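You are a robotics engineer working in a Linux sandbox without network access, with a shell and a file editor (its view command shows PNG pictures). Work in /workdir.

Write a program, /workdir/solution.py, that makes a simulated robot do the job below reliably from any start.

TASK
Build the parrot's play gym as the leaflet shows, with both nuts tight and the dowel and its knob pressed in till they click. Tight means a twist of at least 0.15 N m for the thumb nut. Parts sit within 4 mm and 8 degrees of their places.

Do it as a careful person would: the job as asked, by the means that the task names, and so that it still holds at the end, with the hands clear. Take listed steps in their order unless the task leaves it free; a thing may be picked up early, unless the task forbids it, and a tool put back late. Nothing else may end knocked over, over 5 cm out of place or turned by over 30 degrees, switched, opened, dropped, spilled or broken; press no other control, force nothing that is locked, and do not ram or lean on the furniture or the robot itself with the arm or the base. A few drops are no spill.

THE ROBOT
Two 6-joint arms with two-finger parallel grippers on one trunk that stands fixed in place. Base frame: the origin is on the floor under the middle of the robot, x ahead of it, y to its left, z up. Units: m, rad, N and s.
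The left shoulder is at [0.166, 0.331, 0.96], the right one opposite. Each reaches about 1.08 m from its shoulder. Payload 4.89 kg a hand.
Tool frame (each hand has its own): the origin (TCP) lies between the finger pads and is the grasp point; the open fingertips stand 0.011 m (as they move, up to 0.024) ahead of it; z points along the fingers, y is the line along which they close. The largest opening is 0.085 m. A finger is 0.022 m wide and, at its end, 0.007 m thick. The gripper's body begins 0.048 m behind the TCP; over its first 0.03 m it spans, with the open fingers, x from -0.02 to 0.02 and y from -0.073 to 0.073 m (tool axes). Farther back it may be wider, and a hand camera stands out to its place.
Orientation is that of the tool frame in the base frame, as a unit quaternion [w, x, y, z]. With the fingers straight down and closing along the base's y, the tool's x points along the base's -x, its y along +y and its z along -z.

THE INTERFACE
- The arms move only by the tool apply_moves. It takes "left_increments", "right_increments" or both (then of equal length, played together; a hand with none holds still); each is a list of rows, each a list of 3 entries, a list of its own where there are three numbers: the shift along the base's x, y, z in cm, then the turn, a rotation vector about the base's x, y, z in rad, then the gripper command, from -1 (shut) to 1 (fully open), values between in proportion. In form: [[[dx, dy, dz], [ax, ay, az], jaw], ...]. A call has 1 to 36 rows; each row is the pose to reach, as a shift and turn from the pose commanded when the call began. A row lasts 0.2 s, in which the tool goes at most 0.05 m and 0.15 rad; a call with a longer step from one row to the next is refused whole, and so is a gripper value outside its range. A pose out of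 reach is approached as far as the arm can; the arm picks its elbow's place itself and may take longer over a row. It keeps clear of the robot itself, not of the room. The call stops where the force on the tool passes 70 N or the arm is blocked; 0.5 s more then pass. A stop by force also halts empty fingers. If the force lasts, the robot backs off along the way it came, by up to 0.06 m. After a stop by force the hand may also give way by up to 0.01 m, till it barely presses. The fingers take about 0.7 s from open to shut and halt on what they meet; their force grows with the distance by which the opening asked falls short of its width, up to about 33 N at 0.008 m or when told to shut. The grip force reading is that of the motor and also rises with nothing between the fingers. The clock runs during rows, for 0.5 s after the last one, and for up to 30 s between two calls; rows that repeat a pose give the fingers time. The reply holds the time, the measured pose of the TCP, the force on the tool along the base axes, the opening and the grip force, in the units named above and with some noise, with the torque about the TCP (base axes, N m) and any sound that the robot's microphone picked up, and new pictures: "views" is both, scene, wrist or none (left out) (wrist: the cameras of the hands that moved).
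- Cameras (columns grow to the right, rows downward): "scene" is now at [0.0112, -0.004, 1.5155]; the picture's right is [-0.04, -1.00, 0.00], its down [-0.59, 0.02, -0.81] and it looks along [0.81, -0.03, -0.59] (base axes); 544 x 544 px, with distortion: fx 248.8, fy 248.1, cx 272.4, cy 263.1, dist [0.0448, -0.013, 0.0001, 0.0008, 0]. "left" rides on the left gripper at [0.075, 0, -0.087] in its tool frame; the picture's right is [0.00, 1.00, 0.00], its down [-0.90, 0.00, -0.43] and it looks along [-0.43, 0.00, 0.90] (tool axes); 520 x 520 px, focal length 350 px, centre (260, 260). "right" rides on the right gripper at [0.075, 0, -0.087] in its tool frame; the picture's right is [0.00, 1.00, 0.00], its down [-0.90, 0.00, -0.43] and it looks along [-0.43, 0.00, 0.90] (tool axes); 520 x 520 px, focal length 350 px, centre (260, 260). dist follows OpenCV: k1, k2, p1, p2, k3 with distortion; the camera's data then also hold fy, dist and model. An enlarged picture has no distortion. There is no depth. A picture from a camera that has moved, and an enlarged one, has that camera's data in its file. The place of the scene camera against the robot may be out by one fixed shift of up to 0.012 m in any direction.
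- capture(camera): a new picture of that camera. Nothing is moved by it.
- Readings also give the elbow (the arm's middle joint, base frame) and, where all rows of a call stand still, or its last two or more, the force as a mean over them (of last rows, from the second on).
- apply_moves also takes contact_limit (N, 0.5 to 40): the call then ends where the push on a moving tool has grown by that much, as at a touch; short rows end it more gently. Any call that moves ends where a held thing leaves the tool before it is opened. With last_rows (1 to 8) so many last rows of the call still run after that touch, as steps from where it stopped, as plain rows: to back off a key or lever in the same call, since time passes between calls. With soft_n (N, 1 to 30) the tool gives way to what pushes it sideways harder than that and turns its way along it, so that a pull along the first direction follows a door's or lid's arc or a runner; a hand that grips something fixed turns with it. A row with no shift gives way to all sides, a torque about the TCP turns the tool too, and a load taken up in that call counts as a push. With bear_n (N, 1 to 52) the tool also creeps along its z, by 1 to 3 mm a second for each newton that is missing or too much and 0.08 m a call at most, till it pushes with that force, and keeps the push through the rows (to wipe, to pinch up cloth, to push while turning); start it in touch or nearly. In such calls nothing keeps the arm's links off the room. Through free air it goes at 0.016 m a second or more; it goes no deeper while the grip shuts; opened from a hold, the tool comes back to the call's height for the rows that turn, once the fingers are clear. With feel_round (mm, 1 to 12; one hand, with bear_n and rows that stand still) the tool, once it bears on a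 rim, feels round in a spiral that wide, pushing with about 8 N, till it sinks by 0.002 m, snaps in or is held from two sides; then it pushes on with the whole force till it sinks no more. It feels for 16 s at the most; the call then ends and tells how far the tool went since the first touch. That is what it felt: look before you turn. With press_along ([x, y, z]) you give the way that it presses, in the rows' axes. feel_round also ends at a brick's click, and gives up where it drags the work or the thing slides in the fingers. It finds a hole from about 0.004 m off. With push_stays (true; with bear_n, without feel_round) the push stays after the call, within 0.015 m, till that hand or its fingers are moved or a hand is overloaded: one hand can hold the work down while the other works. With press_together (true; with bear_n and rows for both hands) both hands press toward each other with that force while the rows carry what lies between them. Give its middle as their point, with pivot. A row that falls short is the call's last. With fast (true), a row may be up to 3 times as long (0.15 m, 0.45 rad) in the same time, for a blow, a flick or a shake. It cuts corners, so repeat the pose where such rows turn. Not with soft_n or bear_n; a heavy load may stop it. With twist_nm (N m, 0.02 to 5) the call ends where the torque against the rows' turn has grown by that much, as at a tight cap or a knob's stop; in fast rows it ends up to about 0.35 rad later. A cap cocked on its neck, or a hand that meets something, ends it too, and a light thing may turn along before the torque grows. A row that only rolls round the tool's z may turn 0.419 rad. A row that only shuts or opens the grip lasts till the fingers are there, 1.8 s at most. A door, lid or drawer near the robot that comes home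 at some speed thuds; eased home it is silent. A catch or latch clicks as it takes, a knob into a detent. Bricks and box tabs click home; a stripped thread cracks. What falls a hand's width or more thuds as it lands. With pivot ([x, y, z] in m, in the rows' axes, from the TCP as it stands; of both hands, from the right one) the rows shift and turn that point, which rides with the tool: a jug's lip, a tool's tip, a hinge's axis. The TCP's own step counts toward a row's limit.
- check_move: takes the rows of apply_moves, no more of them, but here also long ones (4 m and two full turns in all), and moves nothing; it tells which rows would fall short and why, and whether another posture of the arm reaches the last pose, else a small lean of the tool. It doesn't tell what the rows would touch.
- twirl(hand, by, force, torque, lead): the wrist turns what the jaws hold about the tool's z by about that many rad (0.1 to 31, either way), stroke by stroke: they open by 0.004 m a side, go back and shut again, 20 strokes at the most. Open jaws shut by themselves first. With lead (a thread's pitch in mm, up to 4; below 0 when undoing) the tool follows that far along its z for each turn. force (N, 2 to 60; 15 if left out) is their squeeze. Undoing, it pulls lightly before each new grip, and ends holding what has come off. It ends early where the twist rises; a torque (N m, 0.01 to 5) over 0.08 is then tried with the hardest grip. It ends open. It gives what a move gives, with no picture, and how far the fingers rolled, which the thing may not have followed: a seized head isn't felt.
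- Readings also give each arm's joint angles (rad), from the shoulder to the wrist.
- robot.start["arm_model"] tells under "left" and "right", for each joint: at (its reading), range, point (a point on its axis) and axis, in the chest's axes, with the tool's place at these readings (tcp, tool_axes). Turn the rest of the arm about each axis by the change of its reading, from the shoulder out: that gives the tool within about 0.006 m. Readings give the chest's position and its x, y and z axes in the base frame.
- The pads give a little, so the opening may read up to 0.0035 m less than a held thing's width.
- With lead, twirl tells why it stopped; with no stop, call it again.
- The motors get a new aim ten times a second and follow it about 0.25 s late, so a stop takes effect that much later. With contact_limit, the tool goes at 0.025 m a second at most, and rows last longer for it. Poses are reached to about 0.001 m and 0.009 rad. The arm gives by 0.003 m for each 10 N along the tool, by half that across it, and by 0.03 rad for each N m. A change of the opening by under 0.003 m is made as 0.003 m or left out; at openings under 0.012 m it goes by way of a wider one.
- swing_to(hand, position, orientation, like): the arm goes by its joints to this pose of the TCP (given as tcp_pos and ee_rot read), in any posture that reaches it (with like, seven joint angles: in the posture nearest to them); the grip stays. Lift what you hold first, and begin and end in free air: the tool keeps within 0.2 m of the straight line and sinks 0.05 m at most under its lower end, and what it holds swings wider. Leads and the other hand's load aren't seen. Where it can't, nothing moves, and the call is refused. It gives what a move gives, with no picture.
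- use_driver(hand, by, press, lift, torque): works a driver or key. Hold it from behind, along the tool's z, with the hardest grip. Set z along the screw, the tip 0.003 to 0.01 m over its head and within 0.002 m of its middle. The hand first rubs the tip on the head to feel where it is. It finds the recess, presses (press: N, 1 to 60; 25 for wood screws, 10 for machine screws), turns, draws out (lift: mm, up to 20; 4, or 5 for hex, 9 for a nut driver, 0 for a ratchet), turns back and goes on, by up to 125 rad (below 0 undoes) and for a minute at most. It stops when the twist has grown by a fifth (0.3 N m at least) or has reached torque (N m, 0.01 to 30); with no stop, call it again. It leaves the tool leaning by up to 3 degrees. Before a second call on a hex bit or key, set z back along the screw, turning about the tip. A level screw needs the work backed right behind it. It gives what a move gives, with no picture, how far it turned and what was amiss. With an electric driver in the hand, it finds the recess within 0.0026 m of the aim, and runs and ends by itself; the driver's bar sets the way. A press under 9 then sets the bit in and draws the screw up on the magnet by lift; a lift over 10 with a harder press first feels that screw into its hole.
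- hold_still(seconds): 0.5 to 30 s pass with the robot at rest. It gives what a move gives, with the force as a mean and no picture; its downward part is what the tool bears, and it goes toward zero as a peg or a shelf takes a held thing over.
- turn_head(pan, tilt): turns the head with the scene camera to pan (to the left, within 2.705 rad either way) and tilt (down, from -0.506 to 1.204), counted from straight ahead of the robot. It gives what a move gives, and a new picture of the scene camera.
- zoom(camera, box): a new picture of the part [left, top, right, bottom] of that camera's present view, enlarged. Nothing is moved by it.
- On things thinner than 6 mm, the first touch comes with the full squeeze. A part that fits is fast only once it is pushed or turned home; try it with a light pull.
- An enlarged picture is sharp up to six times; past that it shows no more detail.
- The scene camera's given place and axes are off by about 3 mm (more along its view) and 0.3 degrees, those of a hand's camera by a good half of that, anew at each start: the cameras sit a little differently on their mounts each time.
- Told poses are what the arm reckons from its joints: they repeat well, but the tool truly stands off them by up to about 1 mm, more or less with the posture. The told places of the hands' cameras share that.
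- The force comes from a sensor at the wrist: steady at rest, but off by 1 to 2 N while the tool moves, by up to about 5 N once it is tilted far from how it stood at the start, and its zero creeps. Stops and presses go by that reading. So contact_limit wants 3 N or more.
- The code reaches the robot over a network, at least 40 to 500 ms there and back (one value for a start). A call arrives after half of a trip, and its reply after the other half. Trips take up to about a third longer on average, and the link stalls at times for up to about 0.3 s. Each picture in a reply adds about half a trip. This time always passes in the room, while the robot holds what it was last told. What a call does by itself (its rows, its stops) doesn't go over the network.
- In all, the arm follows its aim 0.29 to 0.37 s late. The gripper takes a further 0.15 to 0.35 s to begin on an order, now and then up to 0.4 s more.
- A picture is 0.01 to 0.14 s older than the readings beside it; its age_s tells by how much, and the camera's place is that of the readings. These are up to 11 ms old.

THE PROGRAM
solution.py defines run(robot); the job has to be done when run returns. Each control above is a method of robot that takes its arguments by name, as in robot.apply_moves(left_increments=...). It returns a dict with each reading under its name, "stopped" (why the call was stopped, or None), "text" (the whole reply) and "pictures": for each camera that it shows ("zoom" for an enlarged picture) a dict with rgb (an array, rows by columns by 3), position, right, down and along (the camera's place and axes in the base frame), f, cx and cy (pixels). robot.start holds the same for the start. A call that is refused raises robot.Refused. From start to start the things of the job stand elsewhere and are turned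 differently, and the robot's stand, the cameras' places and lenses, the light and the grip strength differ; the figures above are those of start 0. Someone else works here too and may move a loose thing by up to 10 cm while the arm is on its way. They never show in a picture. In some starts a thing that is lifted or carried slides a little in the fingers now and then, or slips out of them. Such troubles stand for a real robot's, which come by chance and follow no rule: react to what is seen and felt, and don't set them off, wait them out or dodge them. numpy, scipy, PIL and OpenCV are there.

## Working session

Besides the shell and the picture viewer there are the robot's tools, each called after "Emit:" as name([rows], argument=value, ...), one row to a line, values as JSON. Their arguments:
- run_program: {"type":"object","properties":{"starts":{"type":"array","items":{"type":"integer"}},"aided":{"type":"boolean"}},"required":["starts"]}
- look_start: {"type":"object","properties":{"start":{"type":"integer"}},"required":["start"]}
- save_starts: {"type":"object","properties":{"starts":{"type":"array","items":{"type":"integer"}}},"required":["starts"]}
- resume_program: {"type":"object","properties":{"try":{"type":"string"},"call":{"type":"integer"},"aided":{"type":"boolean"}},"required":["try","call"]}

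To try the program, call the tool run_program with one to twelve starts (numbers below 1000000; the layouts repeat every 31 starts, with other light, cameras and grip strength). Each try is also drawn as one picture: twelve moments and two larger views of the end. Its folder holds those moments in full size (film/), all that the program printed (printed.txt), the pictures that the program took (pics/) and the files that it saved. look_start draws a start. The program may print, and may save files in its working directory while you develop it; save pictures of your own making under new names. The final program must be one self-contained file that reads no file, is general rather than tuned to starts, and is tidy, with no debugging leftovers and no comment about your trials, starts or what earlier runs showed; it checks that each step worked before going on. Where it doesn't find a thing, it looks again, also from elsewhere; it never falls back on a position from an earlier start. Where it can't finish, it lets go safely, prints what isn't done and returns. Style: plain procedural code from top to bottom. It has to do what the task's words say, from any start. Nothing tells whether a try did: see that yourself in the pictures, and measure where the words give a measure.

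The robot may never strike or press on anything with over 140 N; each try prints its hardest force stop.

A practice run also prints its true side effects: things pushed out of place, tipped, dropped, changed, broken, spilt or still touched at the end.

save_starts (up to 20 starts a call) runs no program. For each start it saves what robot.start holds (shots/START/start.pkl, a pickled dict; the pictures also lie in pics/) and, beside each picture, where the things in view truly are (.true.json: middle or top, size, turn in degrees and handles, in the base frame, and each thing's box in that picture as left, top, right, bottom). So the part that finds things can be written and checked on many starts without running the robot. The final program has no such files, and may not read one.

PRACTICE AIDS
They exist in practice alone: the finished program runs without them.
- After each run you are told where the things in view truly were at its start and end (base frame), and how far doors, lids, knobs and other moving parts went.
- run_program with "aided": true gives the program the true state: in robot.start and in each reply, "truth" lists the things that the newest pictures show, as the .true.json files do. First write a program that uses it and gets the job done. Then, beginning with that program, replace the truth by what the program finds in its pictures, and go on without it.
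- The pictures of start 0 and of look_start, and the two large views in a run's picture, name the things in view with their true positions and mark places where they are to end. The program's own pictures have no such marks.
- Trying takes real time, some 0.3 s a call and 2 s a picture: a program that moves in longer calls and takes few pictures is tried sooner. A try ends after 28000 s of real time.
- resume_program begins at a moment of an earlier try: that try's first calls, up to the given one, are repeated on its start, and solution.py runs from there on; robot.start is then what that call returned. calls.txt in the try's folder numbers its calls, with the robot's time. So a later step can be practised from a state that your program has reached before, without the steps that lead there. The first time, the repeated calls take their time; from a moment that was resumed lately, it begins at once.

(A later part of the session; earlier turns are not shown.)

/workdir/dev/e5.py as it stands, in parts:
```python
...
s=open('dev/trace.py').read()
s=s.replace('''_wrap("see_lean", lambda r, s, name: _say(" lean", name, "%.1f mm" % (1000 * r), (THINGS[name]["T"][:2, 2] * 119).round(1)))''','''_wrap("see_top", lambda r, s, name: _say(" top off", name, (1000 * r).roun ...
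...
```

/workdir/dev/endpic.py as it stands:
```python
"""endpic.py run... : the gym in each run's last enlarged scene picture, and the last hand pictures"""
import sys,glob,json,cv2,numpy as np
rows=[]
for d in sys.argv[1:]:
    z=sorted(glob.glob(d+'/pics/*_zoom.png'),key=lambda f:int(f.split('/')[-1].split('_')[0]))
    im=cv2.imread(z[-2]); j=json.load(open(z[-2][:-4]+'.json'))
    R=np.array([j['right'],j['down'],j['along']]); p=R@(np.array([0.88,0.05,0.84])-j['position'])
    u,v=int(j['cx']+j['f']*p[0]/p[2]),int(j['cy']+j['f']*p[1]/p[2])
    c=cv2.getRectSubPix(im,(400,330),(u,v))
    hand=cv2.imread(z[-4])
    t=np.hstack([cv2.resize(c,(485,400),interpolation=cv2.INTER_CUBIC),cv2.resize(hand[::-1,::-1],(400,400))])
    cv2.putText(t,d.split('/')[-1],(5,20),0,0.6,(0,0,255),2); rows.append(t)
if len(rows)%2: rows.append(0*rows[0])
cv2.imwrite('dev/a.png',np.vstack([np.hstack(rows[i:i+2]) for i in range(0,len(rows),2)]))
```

Emit:
run_program(starts=[166,167,168,169,170,171,172,173,174,175])

```text
start 166: the program ran to its end; ended at 1580 s after 613 calls; force stops 0; side effects: none; picture: runs/052_start166/film.png
truly, at the start (base frame, m): play gym base middle [0.856, 0.081, 0.752], turned -90.0 degrees; perch post middle [0.902, 0.43, 0.841], turned -83.0 degrees; perch post middle [0.977, 0.44, 0.841], turned -83.0 degrees; long perch middle [0.693, 0.096, 0.749], turned -86.0 degrees; ladder side middle [0.944, 0.379, 0.814], turned -83.0 degrees; ladder side middle [0.951, 0.325, 0.814], turned -83.0 degrees; red rung middle [0.638, 0.259, 0.749], turned -94.0 degrees; yellow rung middle [0.812, 0.396, 0.749], turned 70.0 degrees; green rung middle [0.727, 0.295, 0.749], turned -18.0 degrees; blue rung middle [0.805, 0.578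, 0.749], turned 111.0 degrees; blue chew block middle [0.914, -0.127, 0.749], turned -98.0 degrees; orange chew wheel middle [0.801, -0.29, 0.748], turned -1.0 degrees; purple chew block middle [0.693, -0.339, 0.749], turned 164.0 degrees; yellow chew wheel middle [0.841, -0.133, 0.748], turned -99.0 degrees; red chew block middle [0.717, -0.11, 0.749], turned -116.0 degrees; feed cup middle [0.783, -0.206, 0.758], turned -151.0 degrees
truly, at the end (base frame, m): play gym base middle [0.856, 0.081, 0.752], turned -90.0 degrees; perch post middle [0.923, -0.054, 0.844], turned -92.0 degrees; perch post middle [0.926, 0.215, 0.844], turned -92.0 degrees; long perch middle [0.925, 0.08, 0.924], turned -91.0 degrees; ladder side middle [0.829, 0.123, 0.817], turned -91.0 degrees; ladder side middle [0.83, 0.189, 0.817], turned -91.0 degrees; red rung middle [0.782, 0.156, 0.798], turned 89.0 degrees; yellow rung middle [0.814, 0.156, 0.824], turned -91.0 degrees; green rung middle [0.846, 0.156, 0.85], turned -91.0 degrees; blue rung middle [0.878, 0.157, 0.876], turned -91.0 degrees; blue chew block middle [0.816, 0.043, 0.78], turned -90.0 degrees; orange chew wheel middle [0.816, 0.043, 0.797], turned -4.0 degrees; purple chew block middle [0.816, 0.043, 0.814], turned -150.0 degrees; yellow chew wheel middle [0.815, 0.043, 0.831], turned -97.0 degrees; red chew block middle [0.815, 0.043, 0.848], turned -90.0 degrees; feed cup middle [0.861, -0.037, 0.774], turned -167.0 degrees
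the perch is not where it was
The play gym is built.

start 167: the program ran to its end; ended at 1670 s after 613 calls; force stops 0; side effects: none; picture: runs/052_start167/film.png
truly, at the start (base frame, m): play gym base middle [0.851, 0.121, 0.752], turned -87.0 degrees; perch post middle [0.909, 0.501, 0.841], turned -103.0 degrees; perch post middle [0.982, 0.484, 0.841], turned -103.0 degrees; long perch middle [0.653, 0.101, 0.749], turned -89.0 degrees; ladder side middle [0.93, 0.439, 0.814], turned -103.0 degrees; ladder side middle [0.917, 0.386, 0.814], turned -103.0 degrees; red rung middle [0.716, 0.359, 0.749], turned 131.0 degrees; yellow rung middle [0.738, 0.612, 0.749], turned -18.0 degrees; green rung middle [0.711, 0.103, 0.749], turned -94.0 degrees; blue rung middle [0.73, 0.528, 0.749], turned -158.0 degrees; blue chew block middle [1.092, -0.233, 0.749], turned 152.0 degrees; orange chew wheel middle [0.652, -0.094, 0.748], turned -116.0 degrees; purple chew block middle [0.705, -0.174, 0.749], turned -133.0 degrees; yellow chew wheel middle [0.799, -0.394, 0.748], turned -61.0 degrees; red chew block middle [0.755, -0.081, 0.749], turned -13.0 degrees; feed cup middle [1.006, -0.132, 0.758], turned 137.0 degrees
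truly, at the end (base frame, m): play gym base middle [0.852, 0.121, 0.752], turned -87.0 degrees; perch post middle [0.927, -0.009, 0.845], turned -88.0 degrees; perch post middle [0.912, 0.259, 0.845], turned -87.0 degrees; long perch middle [0.919, 0.125, 0.924], turned -86.0 degrees; ladder side middle [0.822, 0.161, 0.817], turned -87.0 degrees; ladder side middle [0.819, 0.227, 0.817], turned -87.0 degrees; red rung middle [0.773, 0.192, 0.798], turned 93.0 degrees; yellow rung middle [0.804, 0.193, 0.824], turned -88.0 degrees; green rung middle [0.836, 0.195, 0.85], turned -87.0 degrees; blue rung middle [0.869, 0.198, 0.876], turned 93.0 degrees; blue chew block middle [0.813, 0.081, 0.78], turned -177.0 degrees; orange chew wheel middle [0.813, 0.081, 0.797], turned -76.0 degrees; purple chew block middle [0.813, 0.082, 0.814], turned 153.0 degrees; yellow chew wheel middle [0.813, 0.081, 0.831], turned -43.0 degrees; red chew block middle [0.813, 0.081, 0.848], turned 3.0 degrees; feed cup middle [0.797, 0.0, 0.774], turned 138.0 degrees
The play gym is built.

start 168: the program ran to its end; ended at 1826 s after 647 calls; force stops 0; side effects: none; picture: runs/052_start168/film.png
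truly, at the start (base frame, m): play gym base middle [0.855, 0.081, 0.752], turned -88.0 degrees; perch post middle [0.857, 0.448, 0.841], turned -84.0 degrees; perch post middle [0.931, 0.455, 0.841], turned -84.0 degrees; long perch middle [0.702, 0.002, 0.749], turned 82.0 degrees; ladder side middle [0.897, 0.396, 0.814], turned -84.0 degrees; ladder side middle [0.903, 0.342, 0.814], turned -84.0 degrees; red rung middle [0.749, 0.33, 0.749], turned -112.0 degrees; yellow rung middle [0.631, 0.067, 0.749], turned -88.0 degrees; green rung middle [0.66, 0.401, 0.749], turned 73.0 degrees; blue rung middle [0.959, 0.525, 0.749], turned 8.0 degrees; blue chew block middle [0.751, -0.259, 0.749], turned -16.0 degrees; orange chew wheel middle [0.987, -0.425, 0.748], turned 13.0 degrees; purple chew block middle [0.65, -0.408, 0.749], turned 112.0 degrees; yellow chew wheel middle [0.934, -0.214, 0.748], turned 56.0 degrees; red chew block middle [0.789, -0.381, 0.749], turned -71.0 degrees; feed cup middle [0.844, -0.162, 0.758], turned -7.0 degrees
truly, at the end (base frame, m): play gym base middle [0.855, 0.081, 0.752], turned -88.0 degrees; perch post middle [0.927, -0.052, 0.844], turned -90.0 degrees; perch post middle [0.918, 0.218, 0.844], turned -89.0 degrees; long perch middle [0.923, 0.084, 0.924], turned 92.0 degrees; ladder side middle [0.826, 0.121, 0.817], turned -88.0 degrees; ladder side middle [0.824, 0.188, 0.817], turned -88.0 degrees; red rung middle [0.778, 0.153, 0.798], turned 92.0 degrees; yellow rung middle [0.81, 0.154, 0.824], turned -88.0 degrees; green rung middle [0.842, 0.155, 0.85], turned -88.0 degrees; blue rung middle [0.874, 0.157, 0.876], turned 92.0 degrees; blue chew block middle [0.816, 0.042, 0.78], turned 92.0 degrees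; orange chew wheel middle [0.816, 0.041, 0.797], turned 25.0 degrees; purple chew block middle [0.815, 0.041, 0.814], turned -148.0 degrees; yellow chew wheel middle [0.816, 0.042, 0.831], turned 69.0 degrees; red chew block middle [0.815, 0.041, 0.848], turned -88.0 degrees; feed cup middle [0.797, -0.039, 0.774], turned 12.0 degrees
the left nut is not where it was
The play gym is built.

start 169: the program ran to its end; ended at 1890 s after 658 calls; force stops 0; side effects: none; picture: runs/052_start169/film.png
truly, at the start (base frame, m): play gym base middle [0.885, 0.067, 0.752], turned -89.0 degrees; perch post middle [0.851, 0.44, 0.841], turned -87.0 degrees; perch post middle [0.926, 0.443, 0.841], turned -87.0 degrees; long perch middle [0.744, 0.095, 0.749], turned -87.0 degrees; ladder side middle [0.889, 0.385, 0.814], turned -87.0 degrees; ladder side middle [0.891, 0.331, 0.814], turned -87.0 degrees; red rung middle [0.661, 0.249, 0.749], turned 83.0 degrees; yellow rung middle [0.67, 0.456, 0.749], turned 111.0 degrees; green rung middle [1.026, 0.405, 0.749], turned 75.0 degrees; blue rung middle [0.78, 0.401, 0.749], turned -92.0 degrees; blue chew block middle [0.783, -0.319, 0.749], turned -56.0 degrees; orange chew wheel middle [0.864, -0.26, 0.748], turned 162.0 degrees; purple chew block middle [0.805, -0.186, 0.749], turned 104.0 degrees; yellow chew wheel middle [0.93, -0.143, 0.748], turned 69.0 degrees; red chew block middle [0.945, -0.249, 0.749], turned 38.0 degrees; feed cup middle [1.029, -0.21, 0.758], turned 26.0 degrees
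truly, at the end (base frame, m): play gym base middle [0.884, 0.067, 0.752], turned -90.0 degrees; perch post middle [0.952, -0.068, 0.844], turned -91.0 degrees; perch post middle [0.952, 0.202, 0.844], turned -91.0 degrees; long perch middle [0.952, 0.068, 0.924], turned -90.0 degrees; ladder side middle [0.857, 0.109, 0.817], turned -90.0 degrees; ladder side middle [0.857, 0.175, 0.817], turned -90.0 degrees; red rung middle [0.809, 0.142, 0.798], turned -90.0 degrees; yellow rung middle [0.841, 0.142, 0.824], turned 90.0 degrees; green rung middle [0.873, 0.142, 0.85], turned 90.0 degrees; blue rung middle [0.905, 0.141, 0.876], turned -90.0 degrees; blue chew block middle [0.844, 0.029, 0.78], turned 0.0 degrees; orange chew wheel middle [0.844, 0.03, 0.797], turned 174.0 degrees; purple chew block middle [0.844, 0.03, 0.814], turned 150.0 degrees; yellow chew wheel middle [0.844, 0.03, 0.831], turned 53.0 degrees; red chew block middle [0.843, 0.03, 0.848], turned 0.0 degrees; feed cup middle [0.889, -0.051, 0.774], turned 50.0 degrees
the green rung is not where it was
The play gym is built.

start 170: the program ran to its end; ended at 1676 s after 624 calls; force stops 0; side effects: none; picture: runs/052_start170/film.png
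truly, at the start (base frame, m): play gym base middle [0.855, 0.05, 0.752], turned -90.0 degrees; perch post middle [0.845, 0.428, 0.841], turned -97.0 degrees; perch post middle [0.919, 0.419, 0.841], turned -97.0 degrees; long perch middle [0.71, -0.008, 0.749], turned -91.0 degrees; ladder side middle [0.872, 0.368, 0.814], turned -97.0 degrees; ladder side middle [0.866, 0.315, 0.814], turned -97.0 degrees; red rung middle [0.658, 0.042, 0.749], turned -76.0 degrees; yellow rung middle [0.722, 0.276, 0.749], turned -55.0 degrees; green rung middle [1.013, 0.112, 0.749], turned 89.0 degrees; blue rung middle [0.893, 0.522, 0.749], turned -20.0 degrees; blue chew block middle [0.74, -0.354, 0.749], turned 172.0 degrees; orange chew wheel middle [0.654, -0.353, 0.748], turned -102.0 degrees; purple chew block middle [0.895, -0.313, 0.749], turned 87.0 degrees; yellow chew wheel middle [0.698, -0.214, 0.748], turned 8.0 degrees; red chew block middle [0.717, -0.422, 0.749], turned 141.0 degrees; feed cup middle [1.035, -0.274, 0.758], turned -37.0 degrees
truly, at the end (base frame, m): play gym base middle [0.854, 0.05, 0.752], turned -91.0 degrees; perch post middle [0.921, -0.086, 0.845], turned -92.0 degrees; perch post middle [0.923, 0.184, 0.845], turned -92.0 degrees; long perch middle [0.922, 0.049, 0.924], turned -90.0 degrees; ladder side middle [0.828, 0.092, 0.817], turned -91.0 degrees; ladder side middle [0.828, 0.158, 0.817], turned -90.0 degrees; red rung middle [0.78, 0.126, 0.798], turned -91.0 degrees; yellow rung middle [0.812, 0.125, 0.824], turned -90.0 degrees; green rung middle [0.844, 0.124, 0.85], turned 89.0 degrees; blue rung middle [0.876, 0.126, 0.876], turned -91.0 degrees; blue chew block middle [0.814, 0.011, 0.78], turned -90.0 degrees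; orange chew wheel middle [0.813, 0.011, 0.797], turned -70.0 degrees; purple chew block middle [0.814, 0.011, 0.814], turned 89.0 degrees; yellow chew wheel middle [0.814, 0.011, 0.831], turned 23.0 degrees; red chew block middle [0.813, 0.011, 0.848], turned 179.0 degrees; feed cup middle [0.791, -0.068, 0.774], turned -27.0 degrees
the green rung has shifted too far in the fingers
The play gym is built.

start 171: the program ran to its end; ended at 1803 s after 668 calls; force stops 0; side effects: none; picture: runs/052_start171/film.png
truly, at the start (base frame, m): play gym base middle [0.853, 0.015, 0.752], turned -100.0 degrees; perch post middle [0.852, 0.449, 0.841], turned -86.0 degrees; perch post middle [0.927, 0.453, 0.841], turned -86.0 degrees; long perch middle [0.693, -0.007, 0.749], turned -92.0 degrees; ladder side middle [0.89, 0.395, 0.814], turned -86.0 degrees; ladder side middle [0.894, 0.341, 0.814], turned -86.0 degrees; red rung middle [0.641, 0.089, 0.749], turned -96.0 degrees; yellow rung middle [0.676, 0.334, 0.749], turned -62.0 degrees; green rung middle [0.753, 0.302, 0.749], turned -96.0 degrees; blue rung middle [1.04, 0.28, 0.749], turned -44.0 degrees; blue chew block middle [0.752, -0.302, 0.749], turned 8.0 degrees; orange chew wheel middle [0.72, -0.239, 0.748], turned 80.0 degrees; purple chew block middle [0.686, -0.338, 0.749], turned 86.0 degrees; yellow chew wheel middle [0.801, -0.436, 0.748], turned -12.0 degrees; red chew block middle [0.86, -0.343, 0.749], turned 93.0 degrees; feed cup middle [0.91, -0.226, 0.758], turned -18.0 degrees
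truly, at the end (base frame, m): play gym base middle [0.853, 0.015, 0.752], turned -100.0 degrees; perch post middle [0.897, -0.129, 0.844], turned -101.0 degrees; perch post middle [0.943, 0.137, 0.844], turned -101.0 degrees; long perch middle [0.92, 0.004, 0.924], turned -100.0 degrees; ladder side middle [0.833, 0.061, 0.817], turned -100.0 degrees; ladder side middle [0.845, 0.126, 0.817], turned -100.0 degrees; red rung middle [0.792, 0.102, 0.798], turned -100.0 degrees; yellow rung middle [0.823, 0.096, 0.824], turned -100.0 degrees; green rung middle [0.854, 0.09, 0.85], turned 80.0 degrees; blue rung middle [0.886, 0.085, 0.876], turned -100.0 degrees; blue chew block middle [0.806, -0.015, 0.78], turned 80.0 degrees; orange chew wheel middle [0.806, -0.015, 0.797], turned 71.0 degrees; purple chew block middle [0.807, -0.016, 0.814], turned 140.0 degrees; yellow chew wheel middle [0.807, -0.015, 0.831], turned 20.0 degrees; red chew block middle [0.806, -0.015, 0.848], turned 80.0 degrees; feed cup middle [0.838, -0.102, 0.774], turned -45.0 degrees
the right post is not where it was
the left post is not where it was
The play gym is built.

start 172: the program ran to its end; ended at 1743 s after 638 calls; force stops 0; side effects: none; picture: runs/052_start172/film.png
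truly, at the start (base frame, m): play gym base middle [0.869, -0.076, 0.752], turned -90.0 degrees; perch post middle [0.872, 0.314, 0.841], turned -100.0 degrees; perch post middle [0.946, 0.301, 0.841], turned -100.0 degrees; long perch middle [0.737, -0.027, 0.749], turned -92.0 degrees; ladder side middle [0.897, 0.252, 0.814], turned -100.0 degrees; ladder side middle [0.887, 0.199, 0.814], turned -100.0 degrees; red rung middle [0.662, 0.198, 0.749], turned -79.0 degrees; yellow rung middle [0.672, 0.375, 0.749], turned -91.0 degrees; green rung middle [0.748, 0.211, 0.749], turned -104.0 degrees; blue rung middle [0.786, 0.427, 0.749], turned 73.0 degrees; blue chew block middle [0.952, -0.285, 0.749], turned -149.0 degrees; orange chew wheel middle [1.045, -0.391, 0.748], turned -101.0 degrees; purple chew block middle [0.658, -0.398, 0.749], turned 41.0 degrees; yellow chew wheel middle [0.648, -0.301, 0.748], turned -140.0 degrees; red chew block middle [0.988, -0.477, 0.749], turned 59.0 degrees; feed cup middle [0.734, -0.316, 0.758], turned -29.0 degrees
truly, at the end (base frame, m): play gym base middle [0.869, -0.077, 0.752], turned -90.0 degrees; perch post middle [0.936, -0.212, 0.844], turned -2.0 degrees; perch post middle [0.937, 0.058, 0.844], turned -91.0 degrees; long perch middle [0.937, -0.076, 0.924], turned -90.0 degrees; ladder side middle [0.842, -0.035, 0.817], turned -90.0 degrees; ladder side middle [0.842, 0.032, 0.817], turned -90.0 degrees; red rung middle [0.795, -0.002, 0.798], turned -90.0 degrees; yellow rung middle [0.826, -0.002, 0.824], turned 90.0 degrees; green rung middle [0.858, -0.003, 0.85], turned 90.0 degrees; blue rung middle [0.891, -0.003, 0.876], turned -90.0 degrees; blue chew block middle [0.828, -0.115, 0.78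], turned -90.0 degrees; orange chew wheel middle [0.828, -0.114, 0.797], turned -100.0 degrees; purple chew block middle [0.828, -0.114, 0.814], turned 90.0 degrees; yellow chew wheel middle [0.828, -0.114, 0.831], turned -125.0 degrees; red chew block middle [0.828, -0.114, 0.848], turned 89.0 degrees; feed cup middle [0.806, -0.195, 0.774], turned 2.0 degrees
the blue rung has slipped out of the fingers
The play gym is built.

start 173: the program ran to its end; ended at 1858 s after 732 calls; force stops 0; side effects: none; picture: runs/052_start173/film.png
truly, at the start (base frame, m): play gym base middle [0.861, -0.051, 0.752], turned -82.0 degrees; perch post middle [0.865, 0.321, 0.841], turned -96.0 degrees; perch post middle [0.94, 0.313, 0.841], turned -96.0 degrees; long perch middle [0.704, -0.1, 0.749], turned -87.0 degrees; ladder side middle [0.894, 0.262, 0.814], turned -96.0 degrees; ladder side middle [0.889, 0.208, 0.814], turned -96.0 degrees; red rung middle [0.7, 0.407, 0.749], turned -165.0 degrees; yellow rung middle [0.677, 0.219, 0.749], turned -56.0 degrees; green rung middle [0.95, 0.42, 0.749], turned -45.0 degrees; blue rung middle [0.733, 0.349, 0.749], turned -4.0 degrees; blue chew block middle [0.737, -0.334, 0.749], turned -91.0 degrees; orange chew wheel middle [0.85, -0.445, 0.748], turned 161.0 degrees; purple chew block middle [0.901, -0.556, 0.749], turned -78.0 degrees; yellow chew wheel middle [0.999, -0.373, 0.748], turned 92.0 degrees; red chew block middle [0.647, -0.106, 0.749], turned 159.0 degrees; feed cup middle [0.957, -0.304, 0.758], turned 70.0 degrees
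truly, at the end (base frame, m): play gym base middle [0.86, -0.051, 0.752], turned -83.0 degrees; perch post middle [0.945, -0.177, 0.844], turned -84.0 degrees; perch post middle [0.911, 0.091, 0.844], turned -84.0 degrees; long perch middle [0.928, -0.042, 0.924], turned -83.0 degrees; ladder side middle [0.829, -0.013, 0.817], turned -82.0 degrees; ladder side middle [0.82, 0.052, 0.817], turned -83.0 degrees; red rung middle [0.776, 0.015, 0.798], turned 97.0 degrees; yellow rung middle [0.808, 0.018, 0.824], turned -83.0 degrees; green rung middle [0.84, 0.022, 0.85], turned -83.0 degrees; blue rung middle [0.872, 0.027, 0.876], turned -83.0 degrees; blue chew block middle [0.826, -0.095, 0.78], turned 7.0 degrees; orange chew wheel middle [0.825, -0.094, 0.797], turned 177.0 degrees; purple chew block middle [0.825, -0.095, 0.814], turned -83.0 degrees; yellow chew wheel middle [0.825, -0.094, 0.831], turned 108.0 degrees; red chew block middle [0.825, -0.095, 0.848], turned -173.0 degrees; feed cup middle [0.881, -0.167, 0.774], turned 58.0 degrees
the left nut is not where it was
The play gym is built.

start 174: the program ran to its end; ended at 1875 s after 711 calls; force stops 0; side effects: none; picture: runs/052_start174/film.png
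truly, at the start (base frame, m): play gym base middle [0.879, 0.053, 0.752], turned -86.0 degrees; perch post middle [0.87, 0.42, 0.841], turned -90.0 degrees; perch post middle [0.945, 0.42, 0.841], turned -90.0 degrees; long perch middle [0.708, 0.001, 0.749], turned -82.0 degrees; ladder side middle [0.905, 0.364, 0.814], turned -90.0 degrees; ladder side middle [0.906, 0.31, 0.814], turned -90.0 degrees; red rung middle [0.669, 0.306, 0.749], turned -89.0 degrees; yellow rung middle [0.749, 0.308, 0.749], turned -87.0 degrees; green rung middle [0.697, 0.417, 0.749], turned 6.0 degrees; blue rung middle [0.762, 0.557, 0.749], turned 74.0 degrees; blue chew block middle [0.974, -0.154, 0.749], turned 51.0 degrees; orange chew wheel middle [0.696, -0.392, 0.748], turned -31.0 degrees; purple chew block middle [1.062, -0.234, 0.749], turned -149.0 degrees; yellow chew wheel middle [0.795, -0.261, 0.748], turned 178.0 degrees; red chew block middle [0.764, -0.386, 0.749], turned 57.0 degrees; feed cup middle [0.956, -0.247, 0.758], turned 114.0 degrees
truly, at the end (base frame, m): play gym base middle [0.879, 0.052, 0.752], turned -86.0 degrees; perch post middle [0.956, -0.078, 0.844], turned -88.0 degrees; perch post middle [0.937, 0.191, 0.844], turned -87.0 degrees; long perch middle [0.946, 0.058, 0.924], turned -86.0 degrees; ladder side middle [0.849, 0.092, 0.817], turned -86.0 degrees; ladder side middle [0.845, 0.158, 0.817], turned -86.0 degrees; red rung middle [0.799, 0.123, 0.798], turned 93.0 degrees; yellow rung middle [0.831, 0.123, 0.824], turned -87.0 degrees; green rung middle [0.862, 0.126, 0.85], turned -87.0 degrees; blue rung middle [0.895, 0.128, 0.876], turned -86.0 degrees; blue chew block middle [0.841, 0.011, 0.78], turned 94.0 degrees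; orange chew wheel middle [0.841, 0.011, 0.797], turned -18.0 degrees; purple chew block middle [0.841, 0.011, 0.814], turned -146.0 degrees; yellow chew wheel middle [0.841, 0.011, 0.831], turned -168.0 degrees; red chew block middle [0.84, 0.011, 0.848], turned 94.0 degrees; feed cup middle [0.825, -0.07, 0.774], turned 147.0 degrees
the right post has shifted too far in the fingers
the right post is not at home in its seat
the right post is not where it was
The play gym is built.

start 175: the program ran to its end; ended at 1521 s after 604 calls; force stops 0; side effects: none; picture: runs/052_start175/film.png
truly, at the start (base frame, m): play gym base middle [0.842, 0.011, 0.752], turned -83.0 degrees; perch post middle [0.887, 0.415, 0.841], turned -79.0 degrees; perch post middle [0.96, 0.429, 0.841], turned -79.0 degrees; long perch middle [0.695, 0.05, 0.749], turned -90.0 degrees; ladder side middle [0.931, 0.367, 0.814], turned -79.0 degrees; ladder side middle [0.941, 0.313, 0.814], turned -79.0 degrees; red rung middle [0.658, 0.282, 0.749], turned -74.0 degrees; yellow rung middle [0.724, 0.294, 0.749], turned -90.0 degrees; green rung middle [0.807, 0.362, 0.749], turned -93.0 degrees; blue rung middle [0.693, 0.437, 0.749], turned 164.0 degrees; blue chew block middle [0.704, -0.336, 0.749], turned 170.0 degrees; orange chew wheel middle [0.727, -0.459, 0.748], turned 49.0 degrees; purple chew block middle [0.805, -0.424, 0.749], turned -113.0 degrees; yellow chew wheel middle [0.954, -0.267, 0.748], turned 67.0 degrees; red chew block middle [0.712, -0.264, 0.749], turned 105.0 degrees; feed cup middle [0.897, -0.409, 0.758], turned -87.0 degrees
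truly, at the end (base frame, m): play gym base middle [0.841, 0.011, 0.752], turned -83.0 degrees; perch post middle [0.925, -0.114, 0.845], turned -84.0 degrees; perch post middle [0.893, 0.153, 0.845], turned -84.0 degrees; long perch middle [0.909, 0.02, 0.924], turned -83.0 degrees; ladder side middle [0.809, 0.049, 0.817], turned -83.0 degrees; ladder side middle [0.802, 0.115, 0.817], turned -83.0 degrees; red rung middle [0.758, 0.077, 0.798], turned -84.0 degrees; yellow rung middle [0.79, 0.08, 0.824], turned 96.0 degrees; green rung middle [0.821, 0.085, 0.85], turned 96.0 degrees; blue rung middle [0.853, 0.089, 0.876], turned 97.0 degrees; blue chew block middle [0.806, -0.031, 0.78], turned -83.0 degrees; orange chew wheel middle [0.806, -0.031, 0.797], turned 75.0 degrees; purple chew block middle [0.806, -0.031, 0.814], turned -84.0 degrees; yellow chew wheel middle [0.807, -0.031, 0.831], turned 74.0 degrees; red chew block middle [0.806, -0.03, 0.848], turned 97.0 degrees; feed cup middle [0.794, -0.114, 0.774], turned -35.0 degrees
the yellow rung is not where it was
The play gym is built.
```

```bash
cd /workdir; cmp solution.py dev/plain_052.py && echo same; OMP_NUM_THREADS=1 timeout 60 python dev/endpic.py runs/052_start*; ls runs/052_start166
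```

```text
same
calls.txt
film
film.png
pics
printed.txt
solution.py
```

View /workdir/dev/a.png

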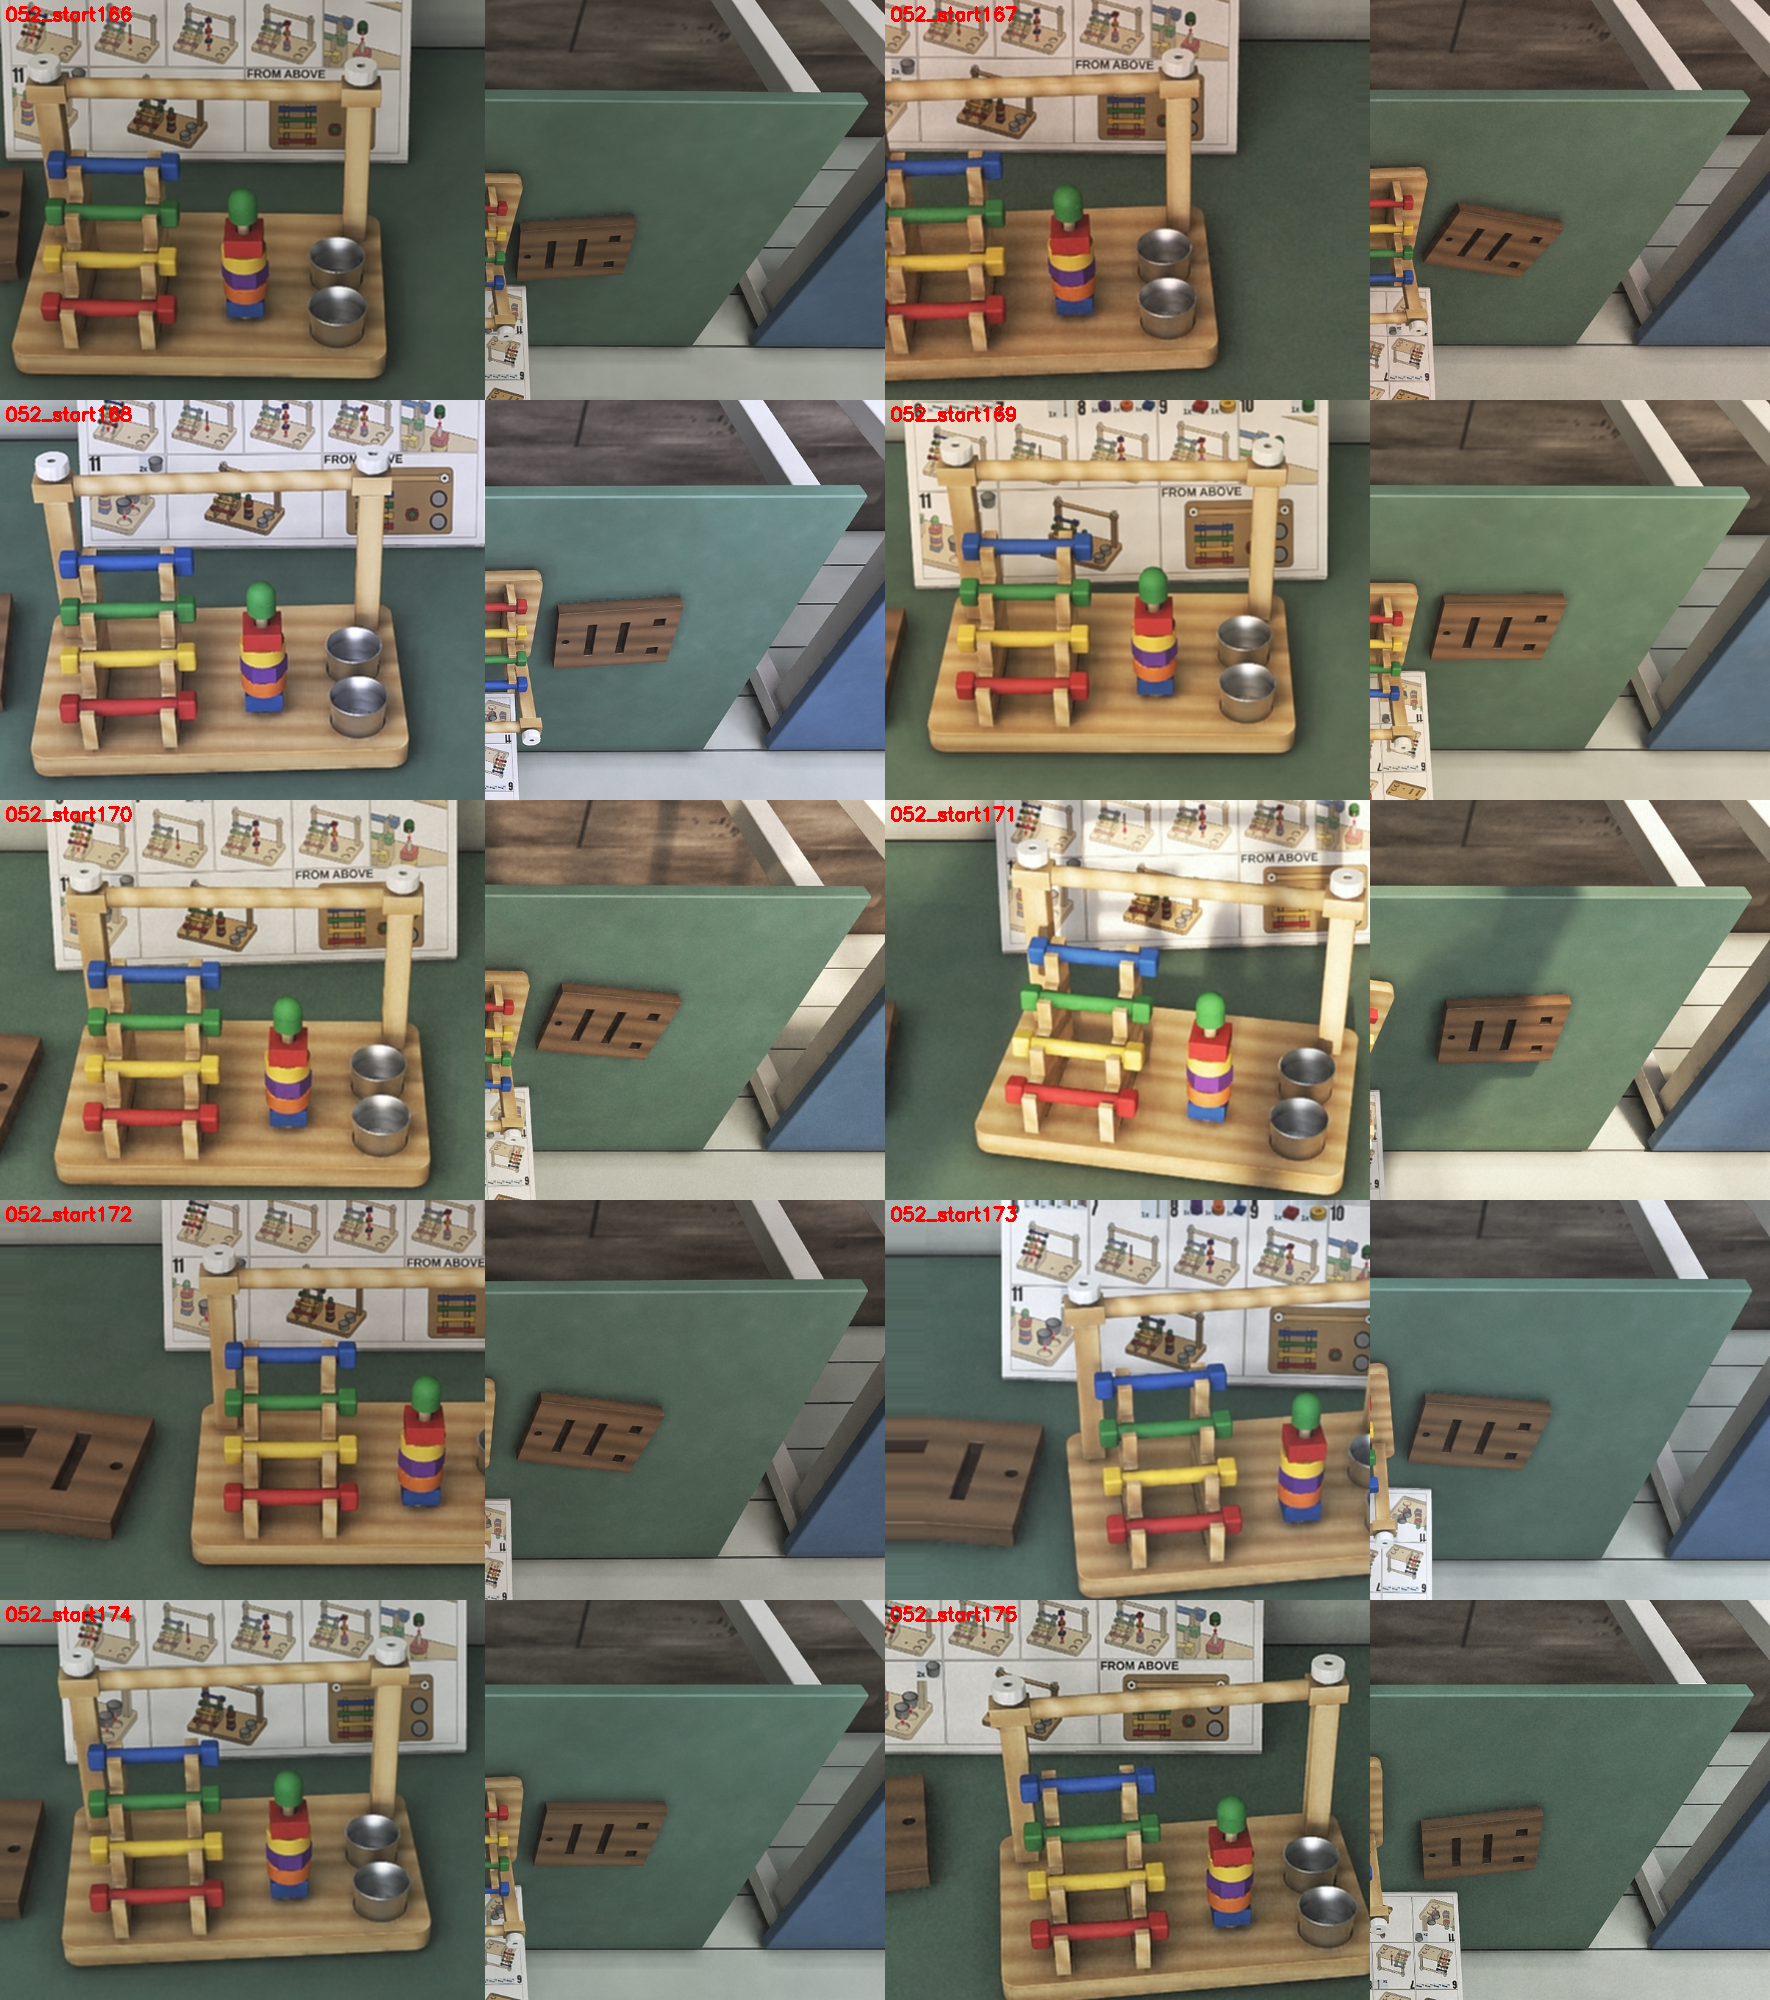

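```bash
cd /workdir; ls -l dev/a.png; cmp solution.py runs/052_start166/solution.py && echo same_as_run; grep -n '"post"' src/20_parts.py src/25_kit.py | cut -c1-200; grep -n "post" -A3 src/20_parts.py | head -30
cat > dev/m52.py <<'E'
import numpy as np
g={}; exec(open('/workdir/solution.py').read(),g)
# base(x,y,yaw); posts; perch; sides; rungs; chews
D={
166:[(.856,.081,-90),(.923,-.054,.844),(.926,.215,.844),(.925,.08,.924),(.829,.123,.817),(.83,.189,.817),(.782,.156,.798),(.814,.156,.824),(.846,.156,.85),(.878,.157,.876),(.816,.043,.78),(.816,.043,.797),(.816,.043,.814),(.815,.043,.831),(.815,.043,.848),(.861,-.037,.774),(-90,-150,-90)],
167:[(.852,.121,-87),(.927,-.009,.845),(.912,.259,.845),(.919,.125,.924),(.822,.161,.817),(.819,.227,.817),(.773,.192,.798),(.804,.193,.824),(.836,.195,.85),(.869,.198,.876),(.813,.081,.78),(.813,.081,.797),(.813,.082,.814),(.813,.081,.831),(.813,.081,.848),(.797,0,.774),(-177,153,3)],
168:[(.855,.081,-88),(.927,-.052,.844),(.918,.218,.844),(.923,.084,.924),(.826,.121,.817),(.824,.188,.817),(.778,.153,.798),(.81,.154,.824),(.842,.155,.85),(.874,.157,.876),(.816,.042,.78),(.816,.041,.797),(.815,.041,.814),(.816,.042,.831),(.815,.041,.848),(.797,-.039,.774),(92,-148,-88)],
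169:[(.884,.067,-90),(.952,-.068,.844),(.952,.202,.844),(.952,.068,.924),(.857,.109,.817),(.857,.175,.817),(.809,.142,.798),(.841,.142,.824),(.873,.142,.85),(.905,.141,.876),(.844,.029,.78),(.844,.03,.797),(.844,.03,.814),(.844,.03,.831),(.843,.03,.848),(.889,-.051,.774),(0,150,0)],
170:[(.854,.05,-91),(.921,-.086,.845),(.923,.184,.845),(.922,.049,.924),(.828,.092,.817),(.828,.158,.817),(.78,.126,.798),(.812,.125,.824),(.844,.124,.85),(.876,.126,.876),(.814,.011,.78),(.813,.011,.797),(.814,.011,.814),(.814,.011,.831),(.813,.011,.848),(.791,-.068,.774),(-90,89,179)],
171:[(.853,.015,-100),(.897,-.129,.844),(.943,.137,.844),(.92,.004,.924),(.833,.061,.817),(.845,.126,.817),(.792,.102,.798),(.823,.096,.824),(.854,.09,.85),(.886,.085,.876),(.806,-.015,.78),(.806,-.015,.797),(.807,-.016,.814),(.807,-.015,.831),(.806,-.015,.848),(.838,-.102,.774),(80,140,80)],
172:[(.869,-.077,-90),(.936,-.212,.844),(.937,.058,.844),(.937,-.076,.924),(.842,-.035,.817),(.842,.032,.817),(.795,-.002,.798),(.826,-.002,.824),(.858,-.003,.85),(.891,-.003,.876),(.828,-.115,.78),(.828,-.114,.797),(.828,-.114,.814),(.828,-.114,.831),(.828,-.114,.848),(.806,-.195,.774),(-90,90,89)],
173:[(.86,-.051,-83),(.945,-.177,.844),(.911,.091,.844),(.928,-.042,.924),(.829,-.013,.817),(.82,.052,.817),(.776,.015,.798),(.808,.018,.824),(.84,.022,.85),(.872,.027,.876),(.826,-.095,.78),(.825,-.094,.797),(.825,-.095,.814),(.825,-.094,.831),(.825,-.095,.848),(.881,-.167,.774),(7,-83,-173)],
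174:[(.879,.052,-86),(.956,-.078,.844),(.937,.191,.844),(.946,.058,.924),(.849,.092,.817),(.845,.158,.817),(.799,.123,.798),(.831,.123,.824),(.862,.126,.85),(.895,.128,.876),(.841,.011,.78),(.841,.011,.797),(.841,.011,.814),(.841,.011,.831),(.84,.011,.848),(.825,-.07,.774),(94,-146,94)],
175:[(.841,.011,-83),(.925,-.114,.845),(.893,.153,.845),(.909,.02,.924),(.809,.049,.817),(.802,.115,.817),(.758,.077,.798),(.79,.08,.824),(.821,.085,.85),(.853,.089,.876),(.806,-.031,.78),(.806,-.031,.797),(.806,-.031,.814),(.807,-.031,.831),(.806,-.03,.848),(.794,-.114,.774),(-83,-84,97)]}
S={s[0]:s for s in g['leaflet_steps']()}
names=['right post','left post','perch','right ladder side','left ladder side','red rung','yellow rung','green rung','blue rung','blue block','orange wheel','purple hexagon','yellow wheel','red block']
Zs=[.844,.844,.924,.817,.817,.798,.824,.85,.876,.78,.797,.814,.831,.848,.774]
for n,d in D.items():
    x,y,a=d[0]; t=np.radians(a+90); R=np.array([[np.cos(t),-np.sin(t)],[np.sin(t),np.cos(t)]])
    e={}
    for nm,p,z in zip(names+['cup'],d[1:16],Zs):
        loc=R.T@(np.array(p[:2])-[x,y])*1000
        goals=[np.array(h,float) for h in g['CUP_HOLES']] if nm=='cup' else [np.array(S[nm][3][:2],float)+g['shapes']()[S[nm][1]]['middle'][:2]*1000]
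        e[nm]=min(np.hypot(np.linalg.norm(loc-q),(p[2]-z)*1000) for q in goals)
    w=max(e,key=e.get)
    print(n,'worst %.1f mm (%s)'%(e[w],w),'chews off square',[((v-a+m/2)%m-m/2) for v,m in zip(d[16],(90,60,90))])
E
OMP_NUM_THREADS=1 python dev/m52.py; for s in runs/052_start*; do echo $s $(grep -ci click $s/calls.txt); done
```

```text
-rw-r--r-- 1 agent agent 4848743 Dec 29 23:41 dev/a.png
same_as_run
src/20_parts.py:49:        "post": make_shape([rounded((-11, 11), (-11, 11), (0, 150), 1.8), box((-8, 8), (-8, 8), (-16, 0)),
src/25_kit.py:31:    "post": kind(4, [((0, 0, z), Y, 22, z / 300 + 2 * (z < 50)) for z in (12, 35, 60, 80, 100, 120, 138)]
src/25_kit.py:66:        *[(name, "post", "wood", (*hole, 0), (), 16) for name, hole in zip(posts[::-1], POST_HOLES[::-1])],
12:RACK_PLACES = {"right post": (-35, 68), "left post": (40, 68), "right ladder side": (0, 12),
13-               "left ladder side": (0, -42), "dowel": (0, -84)}
14-RACK_TOP = 21
15-
--
49:        "post": make_shape([rounded((-11, 11), (-11, 11), (0, 150), 1.8), box((-8, 8), (-8, 8), (-16, 0)),
50-                            lathe([(2.9, 150), (2.9, 175), (1.9, 176)], 16)]),
51-        "perch": make_shape([rod_y(9, (-118, 118)) + [0, 0, 9]]
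52-                            + [box((-12, 12), (118 * s, 152 * s), (0, 18)) for s in ends], bolt_holes),
166 worst 2.2 mm (left post) chews off square [0.0, 0.0, 0.0]
167 worst 1.6 mm (right post) chews off square [0.0, 0.0, 0.0]
168 worst 1.5 mm (purple hexagon) chews off square [0.0, 0.0, 0.0]
169 worst 1.4 mm (red block) chews off square [0.0, 0.0, 0.0]
170 worst 1.8 mm (blue block) chews off square [1.0, 0.0, 0.0]
171 worst 1.4 mm (green rung) chews off square [0.0, 0.0, 0.0]
172 worst 1.4 mm (orange wheel) chews off square [0.0, 0.0, -1.0]
173 worst 1.8 mm (blue block) chews off square [0.0, 0.0, 0.0]
174 worst 1.8 mm (red block) chews off square [0.0, 0.0, 0.0]
175 worst 1.6 mm (red block) chews off square [0.0, -1.0, 0.0]
runs/052_start166 0
runs/052_start167 0
runs/052_start168 0
runs/052_start169 0
runs/052_start170 0
runs/052_start171 0
runs/052_start172 0
runs/052_start173 0
runs/052_start174 0
runs/052_start175 0
```

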